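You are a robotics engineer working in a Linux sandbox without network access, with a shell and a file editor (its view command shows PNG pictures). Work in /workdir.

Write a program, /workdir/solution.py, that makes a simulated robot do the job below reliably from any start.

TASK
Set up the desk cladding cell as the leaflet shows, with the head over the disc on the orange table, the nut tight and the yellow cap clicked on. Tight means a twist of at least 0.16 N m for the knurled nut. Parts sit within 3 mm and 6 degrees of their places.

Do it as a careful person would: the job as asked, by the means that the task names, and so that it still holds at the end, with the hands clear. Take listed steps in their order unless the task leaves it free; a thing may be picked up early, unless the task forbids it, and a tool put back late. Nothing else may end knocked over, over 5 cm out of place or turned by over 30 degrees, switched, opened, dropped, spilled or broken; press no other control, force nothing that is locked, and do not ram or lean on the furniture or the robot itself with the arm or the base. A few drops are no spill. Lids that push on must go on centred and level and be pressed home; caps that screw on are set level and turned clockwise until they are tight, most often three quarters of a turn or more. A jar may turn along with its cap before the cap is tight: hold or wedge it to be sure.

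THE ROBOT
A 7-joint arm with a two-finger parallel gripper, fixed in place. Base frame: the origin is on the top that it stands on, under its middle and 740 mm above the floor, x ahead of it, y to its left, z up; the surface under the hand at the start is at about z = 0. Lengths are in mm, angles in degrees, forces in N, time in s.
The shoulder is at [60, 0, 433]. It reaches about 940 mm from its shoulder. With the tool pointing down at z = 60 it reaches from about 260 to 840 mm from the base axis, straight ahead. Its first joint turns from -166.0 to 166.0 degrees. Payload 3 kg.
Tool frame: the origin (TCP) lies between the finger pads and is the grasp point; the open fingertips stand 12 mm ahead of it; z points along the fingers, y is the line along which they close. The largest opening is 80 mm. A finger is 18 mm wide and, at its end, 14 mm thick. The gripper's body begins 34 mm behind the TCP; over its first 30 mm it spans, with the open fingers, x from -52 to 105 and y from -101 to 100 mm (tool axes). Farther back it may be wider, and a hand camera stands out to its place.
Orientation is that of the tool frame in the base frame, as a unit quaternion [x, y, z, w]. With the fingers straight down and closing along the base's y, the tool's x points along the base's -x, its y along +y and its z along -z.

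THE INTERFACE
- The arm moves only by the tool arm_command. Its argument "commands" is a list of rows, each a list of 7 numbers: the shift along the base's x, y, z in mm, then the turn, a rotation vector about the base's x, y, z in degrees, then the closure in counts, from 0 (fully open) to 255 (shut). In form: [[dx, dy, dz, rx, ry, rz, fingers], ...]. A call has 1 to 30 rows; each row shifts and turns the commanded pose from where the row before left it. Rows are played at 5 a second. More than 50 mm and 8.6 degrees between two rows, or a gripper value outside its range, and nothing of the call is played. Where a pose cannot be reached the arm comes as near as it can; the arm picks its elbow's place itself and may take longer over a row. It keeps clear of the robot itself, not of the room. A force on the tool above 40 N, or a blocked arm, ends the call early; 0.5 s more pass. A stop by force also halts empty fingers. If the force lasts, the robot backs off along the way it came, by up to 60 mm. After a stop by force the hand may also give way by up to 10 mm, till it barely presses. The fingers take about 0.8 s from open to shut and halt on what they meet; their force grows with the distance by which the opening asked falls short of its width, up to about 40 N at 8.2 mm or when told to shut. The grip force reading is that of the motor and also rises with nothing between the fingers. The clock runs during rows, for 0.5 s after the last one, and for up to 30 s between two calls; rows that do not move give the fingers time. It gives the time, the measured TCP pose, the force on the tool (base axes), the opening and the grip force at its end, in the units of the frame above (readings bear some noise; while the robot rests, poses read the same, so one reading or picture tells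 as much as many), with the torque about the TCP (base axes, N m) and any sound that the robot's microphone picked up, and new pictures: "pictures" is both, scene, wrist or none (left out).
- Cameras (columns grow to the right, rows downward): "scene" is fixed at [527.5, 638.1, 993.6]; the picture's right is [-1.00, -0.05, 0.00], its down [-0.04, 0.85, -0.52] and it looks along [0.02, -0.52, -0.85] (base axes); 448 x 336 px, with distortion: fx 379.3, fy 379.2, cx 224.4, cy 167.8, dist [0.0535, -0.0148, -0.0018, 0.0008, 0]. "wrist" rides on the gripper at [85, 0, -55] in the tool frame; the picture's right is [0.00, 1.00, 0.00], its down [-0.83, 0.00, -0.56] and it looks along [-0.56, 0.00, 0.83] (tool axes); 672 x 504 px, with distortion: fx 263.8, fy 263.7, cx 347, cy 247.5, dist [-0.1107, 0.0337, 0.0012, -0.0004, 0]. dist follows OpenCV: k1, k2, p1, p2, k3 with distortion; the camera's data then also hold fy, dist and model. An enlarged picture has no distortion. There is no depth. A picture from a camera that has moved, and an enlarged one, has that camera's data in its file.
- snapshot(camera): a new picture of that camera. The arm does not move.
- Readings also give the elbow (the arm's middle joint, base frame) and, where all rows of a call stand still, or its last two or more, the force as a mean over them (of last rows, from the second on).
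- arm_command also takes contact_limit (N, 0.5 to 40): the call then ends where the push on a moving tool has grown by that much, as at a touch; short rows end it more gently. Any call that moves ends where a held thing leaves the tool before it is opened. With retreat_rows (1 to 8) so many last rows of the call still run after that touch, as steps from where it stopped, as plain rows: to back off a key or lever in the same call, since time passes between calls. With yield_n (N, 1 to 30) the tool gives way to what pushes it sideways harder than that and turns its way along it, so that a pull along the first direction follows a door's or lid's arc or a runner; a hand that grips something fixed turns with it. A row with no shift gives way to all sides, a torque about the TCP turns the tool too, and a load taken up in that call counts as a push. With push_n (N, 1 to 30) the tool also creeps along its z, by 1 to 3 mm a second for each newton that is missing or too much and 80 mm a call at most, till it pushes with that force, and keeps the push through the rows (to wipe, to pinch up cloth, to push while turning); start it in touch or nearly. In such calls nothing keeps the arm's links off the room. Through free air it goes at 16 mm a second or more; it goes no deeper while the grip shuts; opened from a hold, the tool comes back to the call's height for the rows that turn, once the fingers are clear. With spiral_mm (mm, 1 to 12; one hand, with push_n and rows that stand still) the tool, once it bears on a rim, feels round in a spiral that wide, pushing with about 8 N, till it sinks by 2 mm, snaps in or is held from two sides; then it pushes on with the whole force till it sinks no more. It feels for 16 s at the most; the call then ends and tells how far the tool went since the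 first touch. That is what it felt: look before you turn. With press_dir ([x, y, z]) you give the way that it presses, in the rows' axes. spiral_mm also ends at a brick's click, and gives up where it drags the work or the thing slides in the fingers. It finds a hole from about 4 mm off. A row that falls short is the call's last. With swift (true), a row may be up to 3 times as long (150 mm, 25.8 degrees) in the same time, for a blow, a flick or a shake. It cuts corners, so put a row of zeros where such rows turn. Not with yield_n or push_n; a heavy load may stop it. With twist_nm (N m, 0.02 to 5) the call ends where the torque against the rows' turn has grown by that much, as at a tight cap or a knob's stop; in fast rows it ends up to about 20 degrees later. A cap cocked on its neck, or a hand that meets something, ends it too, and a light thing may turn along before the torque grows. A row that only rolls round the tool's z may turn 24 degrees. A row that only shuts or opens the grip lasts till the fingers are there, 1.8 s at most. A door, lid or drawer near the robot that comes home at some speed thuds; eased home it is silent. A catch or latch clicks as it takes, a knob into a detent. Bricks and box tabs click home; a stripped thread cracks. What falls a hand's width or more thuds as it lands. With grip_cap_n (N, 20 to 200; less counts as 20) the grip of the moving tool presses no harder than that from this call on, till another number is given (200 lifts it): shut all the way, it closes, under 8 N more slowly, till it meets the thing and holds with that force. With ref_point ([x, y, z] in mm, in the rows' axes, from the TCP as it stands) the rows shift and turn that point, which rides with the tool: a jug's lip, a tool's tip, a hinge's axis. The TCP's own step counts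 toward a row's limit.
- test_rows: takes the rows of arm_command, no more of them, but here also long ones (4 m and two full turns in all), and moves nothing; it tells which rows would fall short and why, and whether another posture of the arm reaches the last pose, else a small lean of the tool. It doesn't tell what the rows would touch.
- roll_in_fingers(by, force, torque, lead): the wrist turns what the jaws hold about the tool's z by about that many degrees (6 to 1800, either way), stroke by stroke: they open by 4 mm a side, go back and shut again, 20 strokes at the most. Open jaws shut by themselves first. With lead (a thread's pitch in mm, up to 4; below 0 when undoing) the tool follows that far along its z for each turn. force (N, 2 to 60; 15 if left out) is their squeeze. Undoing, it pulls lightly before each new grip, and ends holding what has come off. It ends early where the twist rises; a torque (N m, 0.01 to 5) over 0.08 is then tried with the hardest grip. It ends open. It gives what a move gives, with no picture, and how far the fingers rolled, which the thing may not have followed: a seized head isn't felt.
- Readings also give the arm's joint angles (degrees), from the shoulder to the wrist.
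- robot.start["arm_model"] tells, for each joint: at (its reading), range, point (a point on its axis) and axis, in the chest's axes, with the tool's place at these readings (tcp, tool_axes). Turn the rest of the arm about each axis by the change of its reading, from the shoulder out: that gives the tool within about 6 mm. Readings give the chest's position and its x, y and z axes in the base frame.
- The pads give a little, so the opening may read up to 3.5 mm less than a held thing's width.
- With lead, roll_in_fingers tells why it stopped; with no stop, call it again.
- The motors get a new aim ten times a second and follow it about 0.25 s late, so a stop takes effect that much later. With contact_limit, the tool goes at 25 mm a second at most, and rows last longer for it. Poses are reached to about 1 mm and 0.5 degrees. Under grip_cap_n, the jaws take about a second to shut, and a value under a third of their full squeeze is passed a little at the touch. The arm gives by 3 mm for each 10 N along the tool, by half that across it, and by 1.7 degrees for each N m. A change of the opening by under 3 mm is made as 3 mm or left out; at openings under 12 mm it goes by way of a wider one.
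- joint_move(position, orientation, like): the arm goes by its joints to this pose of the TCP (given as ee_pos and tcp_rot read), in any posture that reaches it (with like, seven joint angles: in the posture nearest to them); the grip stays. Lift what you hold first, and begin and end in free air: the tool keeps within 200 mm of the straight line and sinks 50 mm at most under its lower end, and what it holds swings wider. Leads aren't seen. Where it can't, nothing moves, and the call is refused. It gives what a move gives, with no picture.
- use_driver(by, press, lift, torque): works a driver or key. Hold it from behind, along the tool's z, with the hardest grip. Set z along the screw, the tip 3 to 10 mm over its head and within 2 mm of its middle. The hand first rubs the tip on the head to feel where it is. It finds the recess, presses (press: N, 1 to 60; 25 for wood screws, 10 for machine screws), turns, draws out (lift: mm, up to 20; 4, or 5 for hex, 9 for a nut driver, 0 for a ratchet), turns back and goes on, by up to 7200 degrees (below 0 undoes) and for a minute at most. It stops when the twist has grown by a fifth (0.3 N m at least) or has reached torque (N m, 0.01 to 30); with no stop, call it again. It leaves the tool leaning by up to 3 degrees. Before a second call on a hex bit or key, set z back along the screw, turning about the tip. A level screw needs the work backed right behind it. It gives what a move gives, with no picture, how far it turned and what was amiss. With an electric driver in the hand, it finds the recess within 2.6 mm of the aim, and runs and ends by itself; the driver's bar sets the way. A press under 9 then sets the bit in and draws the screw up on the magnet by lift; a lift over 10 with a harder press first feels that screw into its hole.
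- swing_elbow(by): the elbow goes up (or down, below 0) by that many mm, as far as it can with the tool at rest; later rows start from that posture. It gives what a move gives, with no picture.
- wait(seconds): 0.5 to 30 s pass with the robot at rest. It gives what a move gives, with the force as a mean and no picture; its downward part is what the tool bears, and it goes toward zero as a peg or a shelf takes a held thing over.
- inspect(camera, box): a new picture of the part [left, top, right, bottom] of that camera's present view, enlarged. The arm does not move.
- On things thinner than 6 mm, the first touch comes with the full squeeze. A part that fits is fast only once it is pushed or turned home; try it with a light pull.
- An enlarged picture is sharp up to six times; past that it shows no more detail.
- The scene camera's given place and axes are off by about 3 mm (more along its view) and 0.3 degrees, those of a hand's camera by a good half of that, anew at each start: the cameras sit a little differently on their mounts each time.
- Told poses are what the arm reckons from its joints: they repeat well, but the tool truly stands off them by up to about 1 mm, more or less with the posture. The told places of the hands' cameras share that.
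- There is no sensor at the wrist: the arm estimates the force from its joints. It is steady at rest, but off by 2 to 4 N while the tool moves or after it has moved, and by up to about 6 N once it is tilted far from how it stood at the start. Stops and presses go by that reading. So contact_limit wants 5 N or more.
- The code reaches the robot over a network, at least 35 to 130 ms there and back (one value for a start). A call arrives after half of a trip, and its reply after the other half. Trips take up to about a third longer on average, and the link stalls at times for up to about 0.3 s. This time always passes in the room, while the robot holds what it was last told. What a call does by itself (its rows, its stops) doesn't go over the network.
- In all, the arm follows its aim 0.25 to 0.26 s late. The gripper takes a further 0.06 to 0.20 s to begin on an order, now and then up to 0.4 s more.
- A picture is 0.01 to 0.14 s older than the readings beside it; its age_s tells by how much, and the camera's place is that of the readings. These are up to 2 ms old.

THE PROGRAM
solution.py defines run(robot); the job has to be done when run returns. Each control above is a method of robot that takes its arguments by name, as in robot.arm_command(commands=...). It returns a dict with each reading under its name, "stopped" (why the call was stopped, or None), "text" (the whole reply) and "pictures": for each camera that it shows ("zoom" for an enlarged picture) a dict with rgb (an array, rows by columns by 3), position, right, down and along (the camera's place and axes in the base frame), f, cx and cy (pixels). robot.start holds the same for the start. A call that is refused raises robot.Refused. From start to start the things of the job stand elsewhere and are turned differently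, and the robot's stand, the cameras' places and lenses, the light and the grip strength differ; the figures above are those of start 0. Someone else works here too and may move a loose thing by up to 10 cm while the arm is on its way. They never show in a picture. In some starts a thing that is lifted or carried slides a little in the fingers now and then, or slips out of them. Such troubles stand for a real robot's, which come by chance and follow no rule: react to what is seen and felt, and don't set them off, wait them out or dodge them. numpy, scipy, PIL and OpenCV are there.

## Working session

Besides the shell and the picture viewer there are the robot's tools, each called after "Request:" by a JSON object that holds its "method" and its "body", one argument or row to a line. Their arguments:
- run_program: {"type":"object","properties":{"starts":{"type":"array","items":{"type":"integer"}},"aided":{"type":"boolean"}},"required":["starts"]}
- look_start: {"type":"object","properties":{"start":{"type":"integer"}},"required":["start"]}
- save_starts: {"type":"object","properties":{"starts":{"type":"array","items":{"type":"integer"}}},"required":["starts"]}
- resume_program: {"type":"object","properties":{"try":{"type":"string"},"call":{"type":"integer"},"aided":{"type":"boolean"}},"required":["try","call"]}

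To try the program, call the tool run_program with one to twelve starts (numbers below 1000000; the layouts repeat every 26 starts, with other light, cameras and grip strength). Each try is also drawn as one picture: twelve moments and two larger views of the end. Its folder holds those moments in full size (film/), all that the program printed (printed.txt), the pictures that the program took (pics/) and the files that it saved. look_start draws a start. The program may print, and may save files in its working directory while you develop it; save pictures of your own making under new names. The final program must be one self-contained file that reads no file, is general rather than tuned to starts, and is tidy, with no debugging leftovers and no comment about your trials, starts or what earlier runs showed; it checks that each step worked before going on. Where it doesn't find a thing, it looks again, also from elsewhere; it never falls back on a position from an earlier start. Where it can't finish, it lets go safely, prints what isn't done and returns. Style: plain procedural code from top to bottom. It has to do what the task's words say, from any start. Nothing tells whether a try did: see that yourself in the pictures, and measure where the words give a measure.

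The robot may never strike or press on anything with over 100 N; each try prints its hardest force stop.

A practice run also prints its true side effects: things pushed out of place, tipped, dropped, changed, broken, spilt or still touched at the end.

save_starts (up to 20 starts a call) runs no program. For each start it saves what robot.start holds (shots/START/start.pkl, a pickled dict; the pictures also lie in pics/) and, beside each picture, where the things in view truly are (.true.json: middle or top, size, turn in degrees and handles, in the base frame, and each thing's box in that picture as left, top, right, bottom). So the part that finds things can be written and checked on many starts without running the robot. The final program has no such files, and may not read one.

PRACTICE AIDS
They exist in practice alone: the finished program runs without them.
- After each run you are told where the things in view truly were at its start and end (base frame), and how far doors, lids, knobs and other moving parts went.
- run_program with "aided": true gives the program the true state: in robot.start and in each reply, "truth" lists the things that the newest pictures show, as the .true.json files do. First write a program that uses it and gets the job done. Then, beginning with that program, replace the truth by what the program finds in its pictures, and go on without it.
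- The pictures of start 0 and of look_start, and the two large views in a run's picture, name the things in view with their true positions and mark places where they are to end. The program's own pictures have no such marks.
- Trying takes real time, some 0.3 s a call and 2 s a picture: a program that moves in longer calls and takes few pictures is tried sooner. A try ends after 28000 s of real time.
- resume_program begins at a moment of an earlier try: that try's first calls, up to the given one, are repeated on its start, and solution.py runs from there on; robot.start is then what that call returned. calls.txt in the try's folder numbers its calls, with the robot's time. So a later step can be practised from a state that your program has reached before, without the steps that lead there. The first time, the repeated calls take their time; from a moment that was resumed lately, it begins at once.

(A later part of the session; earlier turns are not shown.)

```bash
cd /workdir && ls && wc -l src/*.py && cp -r src tmp/src_1350 && cat src/10_geometry.py src/20_things.py
```

```text
build.py
build.sh
cellpar.pkl
cellpar2.pkl
dimfit.py
e1.py
e2.py
e3.py
e4.py
e5.py
ed.py
fake.py
fit2.py
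fitcell.py
flt.py
geo.py
kin.py
lg.py
mkthings.py
mont.py
off.py
pics
res.py
runs
shots
sol.py
solution.py
src
st.py
start0
t1.py
t10.py
t11.py
t12.py
t13.py
t14.py
t15.py
t16.py
t17.py
t18.py
t19.py
t2.py
t20.py
t21.py
t22.py
t23.py
t24.py
t25.py
t26.py
t27.py
t28.py
t29.py
t3.py
t30.py
t31.py
t32.py
t33.py
t34.py
t35.py
t36.py
t37.py
t38.py
t39.py
t4.py
t40.py
t41.py
t42.py
t43.py
t44.py
t45.py
t46.py
t47.py
t48.py
t49.py
t5.py
t50.py
t51.py
t52.py
t53.py
t54.py
t6.py
t7.py
t8.py
t9.py
tmp
tri.py
vw.py
vw2.py
xlib.py
   48 src/05_debug.py
  202 src/10_geometry.py
  131 src/20_things.py
  303 src/30_arm.py
  101 src/40_pictures.py
  378 src/50_fitting.py
  196 src/60_planning.py
  315 src/70_handling.py
  239 src/80_job.py
 1913 total
"""Sets up the desk cladding cell in the leaflet's order.

Every thing is a solid made of boxes and rods. Its edges are fitted to the hand camera's pictures,
grasps and paths are checked against a height map of the desk, and each part is measured once more
in the hand, over its place, and after it is let go. Lengths are in mm; poses are 4 x 4 matrices.
"""
from collections import namedtuple
from contextlib import suppress
from functools import lru_cache
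from itertools import islice, product
from types import SimpleNamespace

import cv2
import numpy as np
from scipy.fft import fft2, ifft2
from scipy.linalg import block_diag
from scipy.ndimage import gaussian_filter
from scipy.spatial.transform import Rotation


class Trouble(Exception):
    """A step did not go as it should."""


Seat = namedtuple("Seat", "host at depth drop")
S = SimpleNamespace()
X, Y, Z = np.eye(3)


# ---------------------------------------------------------------- poses and solids

def turn(axis, degrees):
    return Rotation.from_rotvec(np.radians(degrees) * np.asarray(axis, float)).as_matrix()


def pose(position=(0, 0, 0), rotation=None):
    T = np.eye(4)
    T[:3, 3] = position
    if rotation is not None:
        T[:3, :3] = rotation
    return T


def nudge(step):
    """The pose of a small step: a shift, then a rotation vector in degrees."""
    return pose(step[:3], turn(step[3:], 1))


def about(centre, step):
    return pose(centre) @ nudge(step) @ pose(-centre)


def lifted(T, height):
    return pose(Z * height) @ T


def apply(T, points):
    return np.asarray(points, float) @ T[:3, :3].T + T[:3, 3]


def unapply(T, points):
    return (np.asarray(points, float) - T[:3, 3]) @ T[:3, :3]


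def unit(v):
    return v / (np.linalg.norm(v, axis=-1, keepdims=True) + 1e-9)


def angle(u, v):
    return np.degrees(np.arccos(np.clip(unit(u) @ unit(v), -1, 1)))


def rotation_between(A, B):
    """The rotation vector, in degrees and base axes, that turns pose A into pose B."""
    return Rotation.from_matrix(B[:3, :3] @ A[:3, :3].T).as_rotvec(degrees=True)


def swing(u, v):
    """The least rotation that takes direction u to direction v."""
    axis = np.cross(u, v)
    if np.linalg.norm(axis) < 1e-6:
        axis = np.cross(u, X if abs(u[0]) < 0.9 else Y)
    return turn(unit(axis), angle(u, v))


def box(x, y, z0, z1, a, b, a1=None, b1=None, cut=False):
    """An upright box with half sizes a, b at its foot and a1, b1 at its top; a cut one is a hole."""
    return False, x, y, z0, z1, a, b, a1 or a, b1 or b, cut


def rod(x, y, z0, z1, r, r1=None, cut=False):
    return True, x, y, z0, z1, r, r, r1 or r, r1 or r, cut


def distance(shape, points):
    """Signed distance of points from a solid, below zero inside."""
    x, y, z = np.moveaxis(np.asarray(points, np.float32), -1, 0)
    solid = np.full(x.shape, 1e4, np.float32)
    hollow = solid.copy()
    for is_rod, cx, cy, z0, z1, a, b, a1, b1, cut in shape:
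        dz = np.maximum(z0 - z, z - z1)
        if (a, b) != (a1, b1):
            share = np.clip((z - z0) / (z1 - z0), 0, 1)
            a, b = a + (a1 - a) * share, b + (b1 - b) * share
        if is_rod:
            side = np.hypot(x - cx, y - cy) - a
            outside = np.maximum(side, 0) ** 2
        else:
            dx, dy = np.abs(x - cx) - a, np.abs(y - cy) - b
            side, outside = np.maximum(dx, dy), np.maximum(dx, 0) ** 2 + np.maximum(dy, 0) ** 2
        d = np.sqrt(outside + np.maximum(dz, 0) ** 2) + np.minimum(np.maximum(side, dz), 0)
        if cut:
            hollow = np.minimum(hollow, d)
        else:
            solid = np.minimum(solid, d)
    return np.maximum(solid, -hollow)


@lru_cache(None)
def skin(shape, step):
    """Points about a step apart on the faces of a solid, its holes taken as filled."""
    def spread(lo, hi):
        return np.linspace(lo, hi, int(np.ceil((hi - lo) / step)) + 1)

    points = []
    for is_rod, x, y, z0, z1, a0, b0, a1, b1, cut in shape:
        for z in [] if cut else spread(z0, z1):
            a, b = np.interp(z, (z0, z1), (a0, a1)), np.interp(z, (z0, z1), (b0, b1))
            if is_rod:
                rings = [(r, spread(0, 2 * np.pi * r) / r) for r in (spread(0.1, a) if z in (z0, z1) else [a])]
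                u, v = np.concatenate([[r * np.cos(phi), r * np.sin(phi)] for r, phi in rings], 1)
            else:
                u, v = np.meshgrid(spread(-a, a), spread(-b, b))
                keep = (np.abs(u) == a) | (np.abs(v) == b) | (z in (z0, z1))
                u, v = u[keep], v[keep]
            points.append(np.stack([x + u, y + v, np.full(len(u), z)], 1))
    return np.concatenate(points)


@lru_cache(None)
def middle(shape):
    points = skin(shape, 6)
    return (points.min(0) + points.max(0)) / 2


@lru_cache(None)
def radius(shape):
    return np.linalg.norm(skin(shape, 6) - middle(shape), axis=1).max()


def hidden(shape, points, eye):
    """Which points the solid hides from the eye, all in the solid's own frame."""
    length = np.linalg.norm(eye - points, axis=1)
    ray = unit(eye - points)
    along = np.full(len(points), 0.5)
    hit = np.zeros(len(points), bool)
    live = np.arange(len(points))
    for _ in range(70):
        if not len(live):
            break
        d = distance(shape, points[live] + ray[live] * along[live, None])
        hit[live[d < -0.2]] = True
        along[live] += np.maximum(d, np.minimum(0.5 + 0.1 * along[live], 2))
        live = live[(d >= -0.2) & (along[live] < length[live])]
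    return hit


def edges(shape, eye, step):
    """Points on the edges and outlines of a solid that the eye sees, and the edges' directions."""
    points, directions = [], []

    def add_line(p, q):
        p, q = np.array(p, float), np.array(q, float)
        n = int(np.clip(np.linalg.norm(q - p) / step, 3, 50))
        points.append(p + (np.arange(n)[:, None] + 0.5) / n * (q - p))
        directions.append(np.tile(unit(q - p), (n, 1)))

    for is_rod, x, y, z0, z1, a0, b0, a1, b1, cut in shape:
        for z, a, b in (z0, a0, b0), (z1, a1, b1):
            if is_rod:
                phi = np.linspace(0, 2 * np.pi, int(np.clip(2 * np.pi * a / step, 10, 120)), endpoint=False)
                points.append(np.stack([x + a * np.cos(phi), y + a * np.sin(phi), np.full(len(phi), z)], 1))
                directions.append(np.stack([-np.sin(phi), np.cos(phi), np.zeros(len(phi))], 1))
            else:
                for s in -1, 1:
                    add_line([x - a, y + s * b, z], [x + a, y + s * b, z])
                    add_line([x + s * a, y - b, z], [x + s * a, y + b, z])
        if is_rod:
            ratio = (a0 + (a1 - a0) * (eye[2] - z0) / (z1 - z0)) / (np.hypot(eye[0] - x, eye[1] - y) + 1e-6)
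            sides = [] if cut or abs(ratio) > 0.98 else [-np.arccos(ratio), np.arccos(ratio)]
            phi = np.arctan2(eye[1] - y, eye[0] - x) + np.array(sides)
            corners = zip(np.cos(phi), np.sin(phi))
        else:
            corners = (-1, -1), (-1, 1), (1, -1), (1, 1)
        for u, v in corners:
            add_line([x + u * a0, y + v * b0, z0], [x + u * a1, y + v * b1, z1])
    points, directions = np.concatenate(points), np.concatenate(directions)
    keep = np.abs(distance(shape, points)) < 0.15
    keep[keep] = ~hidden(shape, points[keep], eye)
    return points[keep], directions[keep]


# ---------------------------------------------------------------- the kit and the robot's hand
# The cell's frame: origin under the middle of its plate, x toward the post's side, y toward the disc's.

def rail(x, y, foot, along_x):
    def piece(z0, z1, length, width, mouth, cut):
        sizes = (length, width, length, mouth) if along_x else (width, length, mouth, length)
        return box(x, y, foot + z0, foot + z1, *sizes, cut=cut)

    return piece(0, 16, 89.6, 7.4, 7.4, False), piece(0, 12, 86.4, 2.8, 2.8, True), piece(12, 16, 86.4, 2.8, 4.4, True)


RACK_SLOTS = [pose([15, -172 - 56 * i, 6]) for i in range(4)]
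TUBE = np.array([100, 312.5, 90.5])
TABLE_AND_POST = (box(-22, 0, 30, 44, 50, 80), rod(-22, 38, 38, 44, 28.7, cut=True), box(-22, -42, 38, 44, 28.7, 22.7, cut=True),
                  rod(58, 38, 8, 16, 22), rod(58, 38, 16, 100, 17), box(58, 38, 100, 141, 8, 8),
                  box(58, 38, 141, 143.5, 8, 8, 6, 6), rod(58, 38, 143.5, 158, 3.95))
SHAPES = {
    "cell": TABLE_AND_POST,
    "plate": (*TABLE_AND_POST, box(0, 0, 0, 8, 107.5, 116), *rail(98, 0, 8, False), *rail(-98, 0, 8, False),
              *rail(0, 105, 8, True), *rail(0, -105, 8, True)),
    "rack": (box(15, -255.5, 0, 6, 95, 104.3), *(p for T in RACK_SLOTS for p in rail(*T[:3, 3], True))),
    "holder": (box(100, 243, 0, 14, 32, 98), rod(*TUBE[:2], 14, TUBE[2], 21), rod(*TUBE[:2], 14, TUBE[2], 17.2, cut=True),
               rod(100, 176.5, 4, 14, 14.6, cut=True), rod(100, 244.5, 4, 14, 11.6, cut=True)),
    "leaflet": (box(0, 0, 0, 297, 1, 210),),
    "wall": (box(470, 100, 1496, 1500, 50, 900),),
    "stand": (box(-22, 45, 60, 100, 180, 172), rod(60, 0, 100, 500, 72), box(-20, 0, 100, 250, 80, 95),
              rod(-160, 170, 100, 1000, 45)),
    "disc": (rod(0, 0, 0, 18, 27.8),),
    "block": (box(0, 0, 0, 24, 22, 28), box(0, 12, 20, 24, 13.5, 8, cut=True), box(0, -12, 20, 24, 13.5, 8, cut=True)),
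    "collar": (rod(0, 0, 0, 22, 17), rod(0, 0, 0, 22, 12, cut=True)),
    "arm": (box(0, 0, 0, 22, 22, 62), box(0, 40, 0, 22, 8.35, 8.35, cut=True), rod(0, -40, 0, 22, 16.5, cut=True)),
    "nut": (rod(0, 0, 0, 4, 10), rod(0, 0, 4, 15, 13.8), rod(0, 0, 0, 15, 4.25, cut=True), rod(0, 0, 0, 3, 5, cut=True)),
    "nozzle": (rod(0, 0, 0, 52, 4.2, 16), rod(0, 0, 52, 74, 16), rod(0, 0, 74, 86, 20.9), rod(0, 0, 56, 86, 11.9, cut=True)),
    "body": (rod(0, 0, 0, 10, 11), rod(0, 0, 10, 48, 21.9), rod(0, 0, 37, 48, 14.45, cut=True), rod(0, 0, 0, 37, 6.9, cut=True)),
    "lens": (rod(0, 0, 0, 10, 14), rod(0, 0, 10, 35, 18), rod(0, 0, 35, 44, 5.1)),
    "cap": (rod(0, 0, 0, 14.5, 9.5), rod(0, 0, 14.5, 16, 9.5, 8), rod(0, 0, 0, 11, 5.3, cut=True)),
    "guard": (box(0, 0, 0, 52, 85, 1.88),),
}
PANELS = ["panel 1", "panel 2", "panel 3"]
SHAPES.update({name: (box(0, 0, 0, 125, 85, 1.88),) for name in PANELS})
SHEETS = PANELS + ["guard"]
FIXED = ["cell", "plate", "rack", "holder", "wall"]
ROOM = ["stand", "wall"]
ROUND = ["disc", "collar", "nut", "nozzle", "body", "lens", "cap"]
REVERSIBLE = ["collar", "arm", "guard"]
LOOSE = ["disc", "block", "collar", "arm", "nut", "nozzle", "body", "lens", "cap"]

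# The hollows by which one end of a part is told from the other.
MARKS = {"disc": (rod(0, 0, 17.9, 18, 17),), "cap": (rod(0, 0, 0, 0.1, 5.6),),
         "block": (box(0, 12, 23.9, 24, 13.5, 8), box(0, -12, 23.9, 24, 13.5, 8))}
SHAPES.update({f"mark of {name}": shape for name, shape in MARKS.items()})

# The ways a part can rest on the desk, as rotation vectors; upright comes first.
UPRIGHT, ON_SIDE, ON_END, ON_HEAD = (0, 0, 0), (0, 90, 0), (90, 0, 0), (0, 180, 0)
ON_CONE, TIP_UP = (0, 77.3, 0), (0, 102, 0)
RESTS = {"disc": [UPRIGHT, ON_SIDE], "block": [UPRIGHT, ON_HEAD, ON_SIDE, ON_END], "collar": [UPRIGHT, ON_SIDE],
         "arm": [UPRIGHT, ON_SIDE], "nut": [UPRIGHT, ON_SIDE, ON_HEAD], "nozzle": [UPRIGHT, ON_CONE, ON_HEAD],
         "body": [UPRIGHT, ON_SIDE, ON_HEAD], "lens": [UPRIGHT, ON_SIDE], "cap": [UPRIGHT, ON_SIDE, ON_HEAD],
         "guard": [ON_END]}
LEANING = {"nozzle": [ON_SIDE, TIP_UP]}

# Bounds of redness, blueness and brightness against the picture's own, in logarithms.
ANY = -9, 9
COLOURS = {"disc": ((-0.05, 0.25), (-0.25, 0.05), ANY), "block": ((-0.13, 0.15), (-0.2, 0.1), (-1.1, 9)),
           "collar": ((-0.15, 0.08), (-0.08, 0.14), (-0.85, 9)), "arm": ((0.2, 9), (-0.15, 0.25), ANY),
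           "nut": ((-0.05, 0.3), (-0.9, -0.1), ANY), "nozzle": ((0.07, 0.5), (-0.5, 0), ANY),
           "body": ((-9, -0.08), (0.17, 9), ANY), "lens": ((-0.18, 0.15), (-0.1, 0.22), (-9, -0.45)),
           "cap": ((-0.05, 0.28), (-9, -0.3), ANY), "guard": ((0.03, 0.57), (-9, -0.42), ANY),
           "cell": ((0.4, 9), (-9, -0.1), ANY)}

# Where the pads' middle may hold a part: x, y, z, the turn of the jaws from the part's y, their width, and a cost.
# A rough grip serves only to set the part aside.
ROUGH = 5
GRIPS = {
    "disc": [(0, 0, 17, 0, 55.6, 0), (0, 0, 20.5, 0, 55.6, 0.5)],
    "block": [(0, 0, z, spin, width, cost) for z, cost in ((18, 0), (21.5, 0.3), (12, 1), (25.5, 2))
              for spin, width in ((90, 44), (0, 56))],
    "collar": [(0, 0, 19, 0, 34, 0), (0, 0, 14, 0, 34, 0), (0, 0, 22, 0, 34, 0.8)],
    "arm": [(0, y, z, spin, 44, abs(y - 10) / 25 + (z - 13) / 8) for y in (10, 28, -10, 46, -30) for z in (13, 16, 22)
            for spin in (90, 270)] + [(0, -57.9, 13, spin, 8.2, ROUGH) for spin in (0, 180)],
    "nut": [(0, 0, 11.5, 0, 27.7, 0), (0, 0, 15, 0, 27.7, 0.5), (0, 0, 7.5, 0, 27.7, 0.5)],
    "nozzle": [(0, 0, 85, 0, 41.8, 0), (0, 0, 80, 0, 41.8, 0), (0, 0, 88, 0, 41.8, 0.6), (0, 0, 60, 0, 32, 0)],
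    "body": [(0, 0, 36, 0, 43.8, 0), (0, 0, 28, 0, 43.8, 0.2), (0, 0, 44, 0, 43.8, 0.5)],
    "lens": [(0, 0, 27, 0, 36, 0), (0, 0, 23, 0, 36, 0.3), (0, 0, 33, 0, 36, 0.8)],
    "cap": [(0, 0, 11.5, 0, 19, 0), (0, 0, 15, 0, 19, 0.8), (0, 0, 7.5, 0, 19, 0.8)],
}
GRIPS.update({name: GRIPS[name] + [(x, 0, height, 0, GRIPS[name][0][4], ROUGH if name == "nut" else 2) for x in (-5.5, 5.5)]
              for name, height in (("collar", 19), ("nut", 15), ("cap", 15))})
GRIPS["disc"] += [(x, 0, 15, 0, 55.6, ROUGH) for x in (-10, 10)]
GRIPS["block"] += [(0, y, 18, 90, 44, ROUGH) for y in (-22, 22)]
GRIPS.update({name: GRIPS[name] + [(x, y, top - z, spin, width, ROUGH) for x, y, z, spin, width, _ in GRIPS[name]]
              for name, top in (("disc", 18), ("block", 24), ("nut", 15), ("cap", 16))})
GRIPS.update({name: [(x, 0, SHAPES[name][0][4] - depth, 0, 4, abs(x) / 25 + (18 - depth) / (25 if name in PANELS else 6))
                     for x in range(-70, 71, 10) for depth in (18, 9, 4)] for name in SHEETS})
# Where along its length the fingertips may take a guard that has fallen flat, by its long edges.
EDGE_GRIPS = {"guard": (0, 25, 50, 72)}

# Seats: the thing that takes a part, the part's pose on it, how far it goes in, and from how high it may be let go.
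SEATS = {
    "disc": ("cell", pose([-22, 38, 38]), 6, 0), "block": ("cell", pose([-22, -42, 38], turn(Z, 90)), 6, 0),
    "collar": ("cell", pose([58, 38, 100]), 58, 12), "arm": ("cell", pose([18, 38, 122], turn(Z, -90)), 36, 0),
    "nut": ("cell", pose([58, 38, 144]), 14, 0), "nozzle": ("arm", pose([0, -40, -52]), 74, 9),
    "body": ("nozzle", pose([0, 0, 76]), 10, 0), "lens": ("body", pose([0, 0, 38]), 10, 0),
    "cap": ("lens", pose([0, 0, 35]), 9, 0),
    "panel 1": ("plate", pose([0, 105, 8]), 16, 0), "panel 2": ("plate", pose([98, 0, 8], turn(Z, 90)), 16, 0),
    "panel 3": ("plate", pose([0, -105, 8]), 16, 0), "guard": ("plate", pose([-98, 0, 8], turn(Z, 90)), 16, 12.5),
}
SEATS = {name: Seat(*entry) for name, entry in SEATS.items()}
LAST_BIT = {"nut": 7, "cap": 3}
# The arm sags in its play and the nut drags it round; the head's parts make up for that within their own play.
TOWARD_POST = {"body": (1.3, -0.7), "lens": (1.1, -0.6)}
IN_TUBE = Seat("holder", pose(TUBE - 74 * Z), 74, 30)
IN_RACK = [Seat("rack", slot, 16, 0) for slot in RACK_SLOTS]
ON_END_IN_RACK = [Seat("rack", slot @ pose([x - 26, 0, 85], turn(Y, 90)), 16, 0) for slot in RACK_SLOTS for x in (-50, 50)]

WOBBLY_NOZZLE = (rod(0, 0, 0, 92, 28),)

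PALM = (box(0, 0, -105, -34, 31, 101, 20, 101),)
HAND = PALM + (box(-41, 0, -83, -44, 11, 17), box(90, 0, -82, -46, 17, 13), box(52, 0, -98, -68, 24, 5),
               rod(0, 0, -165, -105, 45), box(0, -60, -147, -105, 36, 27))
PAD, JAW_ROOM = 3, 11
REGRASP = 4
DOWN = np.diag([-1.0, 1.0, -1.0])


def fingers(opening):
    pieces = (-6, 12, 0, 14.3, 9), (-15, -6, 9, 19, 10), (-24, -15, 14, 24.5, 10.5), (-34, -24, 12, 24.5, 11)
    return tuple(box(0, side * (round(opening) + inner + outer) / 2, z0, z1, width, (outer - inner) / 2)
                 for side in (-1, 1) for z0, z1, inner, outer, width in pieces)
```

```bash
cd /workdir && cat src/30_arm.py src/40_pictures.py
```

```text
# ---------------------------------------------------------------- the arm's joints

def learn_arm(start):
    model, origin, axes = start["arm_model"], np.array(start["chest position"]), np.array(start["chest axes"])
    S.rest = np.radians(model["at"])
    S.low, S.high = np.radians(np.array(model["range"]) + [4, -4]).T
    S.low[3], S.high[1] = np.radians(33), S.high[1] + np.radians(3)
    S.pivots, S.axes = np.array(model["point"]) @ axes + origin, unit(np.array(model["axis"]) @ axes)
    S.rest_tool = pose(np.array(model["tcp"]) @ axes + origin,
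                       Rotation.from_matrix((np.array(model["tool_axes"]) @ axes).T).as_matrix())
    S.shoulder = S.pivots[0]


def forward(joints):
    """Tool poses, and the joints' pivots and axes, for rows of joint angles."""
    n = len(joints)
    R, shift = np.tile(np.eye(3), (n, 1, 1)), np.zeros((n, 3))
    pivots, axes = np.empty((n, 7, 3)), np.empty((n, 7, 3))
    for j in range(7):
        pivots[:, j], axes[:, j] = R @ S.pivots[j] + shift, R @ S.axes[j]
        K, a = np.cross(np.eye(3), S.axes[j]), (joints[:, j] - S.rest[j])[:, None, None]
        R = R @ (np.eye(3) + np.sin(a) * K + (1 - np.cos(a)) * (K @ K))
        shift = pivots[:, j] - R @ S.pivots[j]
    T = np.tile(np.eye(4), (n, 1, 1))
    T[:, :3, :3], T[:, :3, 3] = R, shift
    return T @ S.rest_tool, pivots, axes


def inverse(tools, joints):
    """Joint angles near the given ones for each tool pose, and whether they reach it."""
    joints, left = np.clip(joints, S.low, S.high), np.arange(len(tools))
    for _ in range(25):
        T, pivots, axes = forward(joints[left])
        twist = Rotation.from_matrix(tools[left, :3, :3] @ T[:, :3, :3].transpose(0, 2, 1)).as_rotvec()
        error = np.concatenate([(tools[left, :3, 3] - T[:, :3, 3]) / 300, twist], 1)
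        J = np.concatenate([np.cross(axes, T[:, None, :3, 3] - pivots) / 300, axes], 2)
        off = np.linalg.norm(error, axis=1) > 0.002
        left, error, J = left[off], error[off], J[off]
        if not len(left):
            break
        for _ in range(2):
            step = (J @ np.linalg.solve(J.transpose(0, 2, 1) @ J + 5e-4 * np.eye(6), error[..., None]))[..., 0]
            J = J * ~((joints[left] <= S.low) & (step < 0) | (joints[left] >= S.high) & (step > 0))[..., None]
        joints[left] = np.clip(joints[left] + step / np.maximum(1, np.abs(step).max(1, keepdims=True) / 0.4), S.low, S.high)
    return joints, ~np.isin(np.arange(len(tools)), left)


def awkwardness(joints):
    room = np.degrees(np.minimum(joints - S.low, S.high - joints))
    return (1.2 * joints[..., 2] ** 2 + 0.4 * joints[..., 4] ** 2
            + (np.maximum(0, 1 - room / [15, 10, 15, 12, 15, 15, 25]) ** 2).sum(-1))


def postures(tools, ground, rise=0):
    """The easiest joint angles for each tool pose and their awkwardness, infinite where there are none.

    The tool must also be able to go straight up from there by the rise.
    """
    seeds = np.radians([[-1.2 * swung, 15, swung, 115, 0, 45, 0] for swung in (0, -45, 45)]
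                       + [[0, 20, 0, 150, flipped, 0, 0] for flipped in (-140, 140)])
    tools = np.repeat(tools, len(seeds), 0)
    start, reach = np.tile(seeds, (len(tools) // len(seeds), 1)), tools[:, :2, 3] - S.shoulder[:2]
    start[:, 0] += np.arctan2(reach[:, 1], reach[:, 0])
    spin = forward(start)[0][:, :3, :3].transpose(0, 2, 1) @ tools[:, :3, :3]
    roll, midway = np.arctan2(spin[:, 1, 0] - spin[:, 0, 1], spin[:, 0, 0] + spin[:, 1, 1]), (S.low[6] + S.high[6]) / 2
    start[:, 6] = (roll - midway + np.pi) % (2 * np.pi) + midway - np.pi
    joints, good = inverse(tools, start)
    good &= arm_room(ground, joints) > 0
    cost = np.full(len(tools), np.inf)
    if good.any():
        above, reached = inverse(lifted(tools[good], rise), joints[good])
        reached &= np.abs(above - joints[good]).max(1) < 0.7
        cost[good] = np.where(reached, np.maximum(awkwardness(joints[good]), awkwardness(above)), np.inf)
    best = len(seeds) * np.arange(len(tools) // len(seeds)) + cost.reshape(-1, len(seeds)).argmin(1)
    return joints[best], cost[best]


# ---------------------------------------------------------------- room to move

MAP_CORNER, MAP_SIZE = np.array([-700, -1100]), (960, 1104)


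def grow(heights, cells):
    return cv2.dilate(heights, cv2.getStructuringElement(cv2.MORPH_ELLIPSE, (2 * cells + 1, 2 * cells + 1)))


def map_index(points, pitch=2):
    index = ((points[..., :2] - MAP_CORNER) / pitch).astype(int)
    return tuple(np.clip(index[..., k], 0, MAP_SIZE[k] * 2 // pitch - 1) for k in (0, 1))


def height_map(without=(), floor=0):
    """Heights of all known things on a 2 mm grid, widened by 2, 6 and 14 mm and by the arm's girth."""
    heights = np.full(MAP_SIZE, floor, np.float32)
    for name, T in S.things.items():
        if name not in without and name != S.held:
            shape = WOBBLY_NOZZLE if name == "nozzle" and T[2, 2] > 0.9 and T[2, 3] < 10 else SHAPES[name]
            points = apply(T, skin(shape, 4 if name in ROOM + ["leaflet"] else 1.4))
            np.maximum.at(heights, map_index(points), points[:, 2])
    tight = grow(heights, 1)
    wide = grow(tight, 2)
    coarse = heights.reshape(MAP_SIZE[0] // 4, 4, -1, 4).max((1, 3))
    girth = np.max([grow(coarse, cells) + rise for cells, rise in ((8, 22), (7, 42), (5, 57), (3, 63))], 0)
    return SimpleNamespace(bare=heights, tight=tight, wide=wide, roomy=grow(wide, 4), girth=girth)


def headroom(heights, poses, points):
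    """For each pose, how far the points that ride with it stay above the heights."""
    points, poses, gaps = points.astype(np.float32), poses.astype(np.float32), []
    for some in np.array_split(poses, 1 + len(poses) // 30):
        world = points @ some[:, :3, :3].transpose(0, 2, 1) + some[:, None, :3, 3]
        gaps.append((world[..., 2] - heights[map_index(world)]).min(1))
    return np.concatenate(gaps)


def arm_room(ground, joints):
    """How far the wrist, the forearm and the elbow stay above the things on the desk, and off the shoulder."""
    T, pivots, axes = forward(joints)
    wrist, side, back = pivots[:, 5], axes[:, 5], -axes[:, 4]
    balls = np.stack([T[:, :3, 3] - 205 * T[:, :3, 2], wrist, wrist + 70 * side, wrist + 60 * (side + back),
                      wrist + 50 * side + 130 * back, wrist + 25 * side + 200 * back, wrist + 270 * back, pivots[:, 3]], 1)
    own_base = np.linalg.norm(balls[..., :2] - S.shoulder[:2], axis=-1) < 230
    own_base[:, :5] = False
    gaps = [np.linalg.norm(balls[:, :5] - (S.shoulder + side * axes[:, 1:2]), axis=-1) - 145 for side in (-70, 70)]
    return np.hstack([*gaps, np.where(own_base, 99, balls[..., 2] - ground.girth[map_index(balls, 8)])]).min(1)


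def arm_solids():
    """The links of the arm as rods, each with its pose."""
    (tool,), (pivots,), _ = forward(S.joints[None])
    ends = S.shoulder * [1, 1, 0], S.shoulder, pivots[3], pivots[5], tool[:3, 3] - 190 * tool[:3, 2]
    return {f"link {k}": ((rod(0, 0, -50, 50 + round(np.linalg.norm(last - first), -1), 72),), pose(first, swing(Z, last - first)))
            for k, (first, last) in enumerate(zip(ends, ends[1:]))}


def carried_points():
    points = [skin(HAND, 14), skin(fingers(S.opening), 10)]
    if S.held:
        points.append(apply(S.in_hand, skin(SHAPES[S.held], 9)))
    return np.concatenate(points)


# ---------------------------------------------------------------- moving

def note(reply):
    """Keeps the readings of a reply."""
    S.tool = pose(reply["ee_pos"], Rotation.from_quat(reply["tcp_rot"]).as_matrix())
    S.joints, S.opening, S.force = np.radians(reply["joint angles"]), reply["opening"], np.array(reply["force"])
    S.heard += str(reply.get("heard", ""))
    dbg_reply(reply)  #DBG
    return reply


def play(rows, **options):
    """Plays rows, and keeps track of the pose that the arm is told to hold."""
    for first in range(0, len(rows), 30):
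        batch = np.array(rows[first:first + 30], float)
        reply = note(S.robot.arm_command(commands=[[*row, S.closure] for row in batch.tolist()], **options))
        for row in batch:
            S.aim = about(S.aim[:3, 3], row) @ S.aim
        if reply["stopped"] or "push_n" in options or "out of reach" in reply["text"]:
            S.aim = S.tool
            break
    return reply


def steps_between(first, last, stride):
    step = np.concatenate([last[:3, 3] - first[:3, 3], rotation_between(first, last)])
    n = int(max(np.linalg.norm(step[:3]) / stride, np.linalg.norm(step[3:]) / 6)) + 1
    return [step / n] * n


def off_by(tool):
    return np.linalg.norm(tool[:3, 3] - S.tool[:3, 3]), np.linalg.norm(rotation_between(S.tool, tool))


def check_arrival(tool, reply):
    if S.held and S.opening < S.held_width - (0.5 if S.held_width < 6 else 2):
        raise Trouble(f"the {S.held} slipped in the fingers")
    if reply["stopped"] or max(off_by(tool)) > 4:
        raise Trouble(f"the arm stopped {off_by(tool)[0]:.0f} mm short: {reply['stopped']}")


def line(*tools, stride=25, **options):
    """Goes through the poses in straight lines."""
    rows = [row for first, last in zip((S.aim,) + tools, tools) for row in steps_between(first, last, stride)]
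    check_arrival(tools[-1], play(rows, **options))


def closure_for(opening):
    return int(round(255 * (1 - np.clip(opening, 0, 80) / 80.2)))


def set_jaws(opening):
    S.closure = closure_for(opening)
    play([np.zeros(6)] * 2)


def by_joints(tool, joints, halvings=3):
    """Goes to a pose in the given posture. A way that the robot refuses is taken in halves."""
    try:
        reply = note(S.robot.joint_move(position=tool[:3, 3].tolist(), like=np.degrees(joints).tolist(),
                                        orientation=Rotation.from_matrix(tool[:3, :3]).as_quat().tolist()))
    except S.robot.Refused:
        log("   refused", halvings, np.degrees(S.joints).round(), np.degrees(joints).round(), sys.exc_info()[1])  #DBG
        if not halvings:
            return line(tool)
        halfway = (S.joints + joints) / 2
        by_joints(forward(halfway[None])[0][0], halfway, halvings - 1)
        return by_joints(tool, joints, halvings - 1)
    log("   posture off", np.degrees(S.joints - joints).round()) if np.abs(S.joints - joints).max() > 0.2 else 0  #DBG
    S.aim = tool if max(off_by(tool)) < 2 else S.tool
    check_arrival(tool, reply)


def sweep(first, last):
    """Joint angles at short steps along the way between two postures."""
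    return np.linspace(first, last, int(np.abs(last - first).max() / 0.03) + 2)


def straight_up(tool, joints):
    """Poses from this one upward, as far as the arm gets, each with its joint angles."""
    way = [(tool, joints)]
    while tool[2, 3] < 430:
        tool = lifted(tool, 45)
        (joints,), (good,) = inverse(tool[None], joints[None])
        if not good or np.abs(joints - way[-1][1]).max() > 0.35:
            break
        way.append((tool, joints))
    return way


def climb(way, ground, points):
    """A way that gets higher than the straight one, found by trying small swerves, leans and swings of the elbow."""
    ways = [way[:k + 1] for k in range(len(way))]
    for _ in range(40):
        ways.sort(key=lambda way: 30 * awkwardness(way[-1][1]) + 4 * len(way) - way[-1][0][2, 3])
        if ways[0][-1][0][2, 3] > 380:
            break
        parents = [ways[int(k) % len(ways)] for k in S.chance.exponential(12, 120)]
        steps = S.chance.normal([0, 0, 22, 0, 0, 0], [20, 20, 16, 5, 5, 4], (120, 6)) * S.chance.uniform(0.3, 1.3, (120, 1))
        tools = np.array([about(way[-1][0][:3, 3], step) @ way[-1][0] for way, step in zip(parents, steps)])
        before = np.array([way[-1][1] for way in parents])
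        after, good = inverse(tools, before + S.chance.normal(0, 0.12, before.shape))
        good &= (np.abs(after - before).max(1) < 0.4) & (arm_room(ground, after) > 0)
        for share in 1, 0.65, 0.3:
            between = forward(before[good] + share * (after - before)[good])[0]
            good[good] = headroom(ground.wide, between, points) > 4
        ways += [parents[k] + [(tools[k], after[k])] for k in np.flatnonzero(good)]
    return ways[0]


def crossing(ups, downs, ground, points):
    """The postures along the lowest clear way from the foot of one way up to the foot of another, or None."""
    cramped = arm_room(ground, S.joints[None])[0] <= 5
    for i, j in sorted(np.ndindex(len(ups), len(downs)), key=sum):
        path = sweep(ups[i][1], downs[j][1])
        poses, clear = forward(path)[0], arm_room(ground, path) > 5
        if clear[clear[:12].argmax() * cramped:].all() and headroom(ground.roomy, poses, points).min() > 18:
            length = np.linalg.norm(np.diff(poses[:, :3, 3], axis=0), axis=1).sum()
            between = np.linspace(0, len(path) - 1, int(length / 350) + 2)[1:-1].astype(int)
            log("travel", i, j, "to", downs[0][0][:3, 3], "q", np.degrees(downs[0][1]).round())  #DBG
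            return [joints for _, joints in ups[:i + 1]] + list(path[between]) + [joints for _, joints in downs[j::-1]]


def strain(first, lasts, ground, points):
    """How long, awkward and cramped the ways from one posture to each of some others are."""
    paths = np.linspace(first, lasts, 3 + int(np.abs(lasts - first).max() / 0.07))
    joints = paths.reshape(-1, 7)
    poses = forward(joints)[0]
    lacks = [6 - headroom(ground.wide, poses, points), 35 - headroom(ground.roomy, poses, points), 10 - arm_room(ground, joints)]
    burden = 1 + awkwardness(joints) + [12, 1.5, 12] @ np.sqrt(np.maximum(lacks, 0))
    travelled = np.linalg.norm(np.diff(poses[:, :3, 3].reshape(len(paths), -1, 3), axis=0), axis=2).sum(0)
    length = travelled / 200 + np.linalg.norm(lasts - first, axis=1)
    return length * (length + burden.reshape(len(paths), -1).mean(0))


def eased(stops, ground, points):
    """Shifts and drops the stops of a winding way, by trial, to make it short and roomy."""
    for scale in np.geomspace(0.1, 0.02, 30):
        for k in range(len(stops) - 2, 0, -1):
            slack = (stops[k - 1] + stops[k + 1]) / 2 - stops[k]
            tries = stops[k] + S.chance.normal(0, scale, (16, 7)) + S.chance.random((16, 1)) ** 2 * slack
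            tries = np.clip([stops[k - 1], stops[k], *tries], S.low, S.high)
            best = sum(strain(stops[k + side], tries, ground, points) for side in (-1, 1)).argmin()
            stops[k:k + 1] = [tries[best]] if best else []
    return stops


def travel(tool, joints, ground):
    """Goes by the joints to a pose in free air: up, across as low as is clear, and down."""
    points, ends = carried_points(), (straight_up(S.tool, S.joints), straight_up(tool, joints))
    stops = crossing(*ends, ground, points)
    for _ in range(4):
        if not stops:
            log("climbing")  #DBG
            stops = crossing(*[climb(way, ground, points) for way in ends], ground, points)
            stops = stops and eased(stops, ground, points)
    if not stops:
        raise Trouble("there is no clear way for the arm")
    for stop in stops[1:-1]:
        by_joints(forward(stop[None])[0][0], stop)
    by_joints(tool, joints)
# ---------------------------------------------------------------- pictures

def make_view(picture, camera=None):
    """A picture with its camera's pose T, corrected as far as that camera is known, and with what may hide things in it."""
    T = pose(picture["position"], Rotation.from_matrix(
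        np.stack([picture["right"], picture["down"], picture["along"]], 1)).as_matrix())
    rgb = np.asarray(picture["rgb"])
    view = SimpleNamespace(T=T, f=picture["f"], centre=np.array([picture["cx"], picture["cy"]]), lens=picture.get("dist"),
                           rgb=rgb, soft=cv2.GaussianBlur(rgb.astype(np.float32) + 20, (0, 0), 0.8),
                           in_front={}, mask=None, slack=0)
    view.level = np.percentile(view.soft.mean(2), 75)
    if camera == "wrist":
        view.tool, view.joints = pose(S.tool[:3, 3], T[:3, :3] @ S.mount[:3, :3].T), S.joints
        view.T = view.tool @ S.mount @ nudge(S.mount_error)
        view.in_front = {"hand": (PALM + fingers(S.opening), view.tool)}
    if camera == "scene":
        view.tool, view.T, view.slack = S.tool, S.cameras["scene"].T, 0.3
        view.in_front = {"hand": (HAND + fingers(S.opening), S.tool), **arm_solids()}
    if S.held:
        view.in_front[S.held] = SHAPES[S.held], view.tool @ S.in_hand
    dbg_view(view)  #DBG
    return view


def project(view, points):
    local = unapply(view.T, points)
    flat = local[..., :2] / np.maximum(local[..., 2:], 1e-3)
    if view.lens is not None:
        k1, k2, p1, p2 = view.lens[:4]
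        x, y = flat[..., 0], flat[..., 1]
        r2 = np.minimum(x * x + y * y, 6)
        gain = 1 + k1 * r2 + k2 * r2 * r2
        flat = np.stack([x * gain + 2 * p1 * x * y + p2 * (r2 + 2 * x * x),
                         y * gain + p1 * (r2 + 2 * y * y) + 2 * p2 * x * y], -1)
    return view.centre + view.f * flat


def in_picture(view, pixels, border=3):
    return ((pixels > border) & (pixels < np.array(view.rgb.shape[1::-1]) - 1 - border)).all(-1)


def sample(image, pixels):
    """An image's values at any array of pixel places."""
    flat = pixels.reshape(-1, 2).astype(np.float32)
    grid = np.concatenate([flat, np.zeros((-len(flat) % 2048, 2), np.float32)]).reshape(-1, 2048, 2)
    values = cv2.remap(image, grid, None, cv2.INTER_LINEAR, borderMode=cv2.BORDER_REPLICATE)
    return values.reshape(grid.size // 2, -1)[:len(flat)].reshape(pixels.shape[:-1] + (-1,))


def enlarged(camera, frame):
    return make_view(S.robot.inspect(camera=camera, box=np.round(frame).astype(int).tolist())["pictures"]["zoom"], camera)


def close_up(points, margin=0, camera="wrist"):
    """A new view, enlarged round some points."""
    S.cameras["wrist"].T = S.tool @ S.mount
    whole = S.cameras[camera]
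    size = np.array(whole.rgb.shape[1::-1])
    pixels = np.clip(project(whole, points), 0, size)
    spare = margin * whole.f / np.linalg.norm(np.mean(points, 0) - whole.T[:3, 3])
    half = size / 2 * np.clip(((np.ptp(pixels, axis=0) + 2 * spare + 8) / size).max(), 1 / 6, 0.98)
    centre = np.clip((pixels.min(0) + pixels.max(0)) / 2, half, size - half)
    return enlarged(camera, np.concatenate([centre - half, centre + half]))


def look_down(spot, height, ground, face=None):
    """Takes the hand's camera over a spot, or as near as the arm gets; or to one side, to see a face that points so."""
    tools, costs = [], []
    inward = unit((S.shoulder - spot) * [1, 1, 0])
    for back, side in product((-160, -80, 0, 80, 160, 240, 320), [0] if face is None else (-150, 0, 150)):
        shift = back * inward + side * np.cross(Z, inward)
        eye = np.array([*spot[:2], height]) + shift
        for yaw in range(0, 360, 45):
            R = swing(-Z, unit(spot - eye)) @ turn(Z, yaw) @ turn(Y, 16) @ DOWN
            tools.append(pose(eye - R @ S.mount[:3, 3], R))
            costs.append(np.linalg.norm(shift) / 60 + (0 if face is None else max(0, 140 - abs(shift @ face)) / 15))
    joints, effort = postures(np.array(tools), ground)
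    cost = costs + effort + 0.3 * np.abs(joints - S.joints).max(1)
    cost[headroom(ground.roomy, np.array(tools), carried_points()) < 25] = np.inf
    if not np.isfinite(cost.min()):
        raise Trouble("the camera can't be taken there")
    travel(tools[cost.argmin()], joints[cost.argmin()], ground)


def overview():
    """A view, enlarged twice, of what lies ahead of the fingers."""
    width, height = S.cameras["wrist"].rgb.shape[1::-1]
    return enlarged("wrist", [width / 4, height / 14, 3 * width / 4, height / 14 + height / 2])


def begin(robot):
    S.robot, S.held, S.closure, S.mount_error = robot, None, 0, np.zeros(6)
    S.things, S.seated, S.heard = {"stand": pose()}, {}, ""
    S.chance = np.random.default_rng(0)
    learn_arm(robot.start)
    note(robot.start)
    S.aim = S.tool
    S.cameras = {name: make_view(picture) for name, picture in robot.start["pictures"].items()}
    S.mount = np.linalg.inv(S.tool) @ S.cameras["wrist"].T
```

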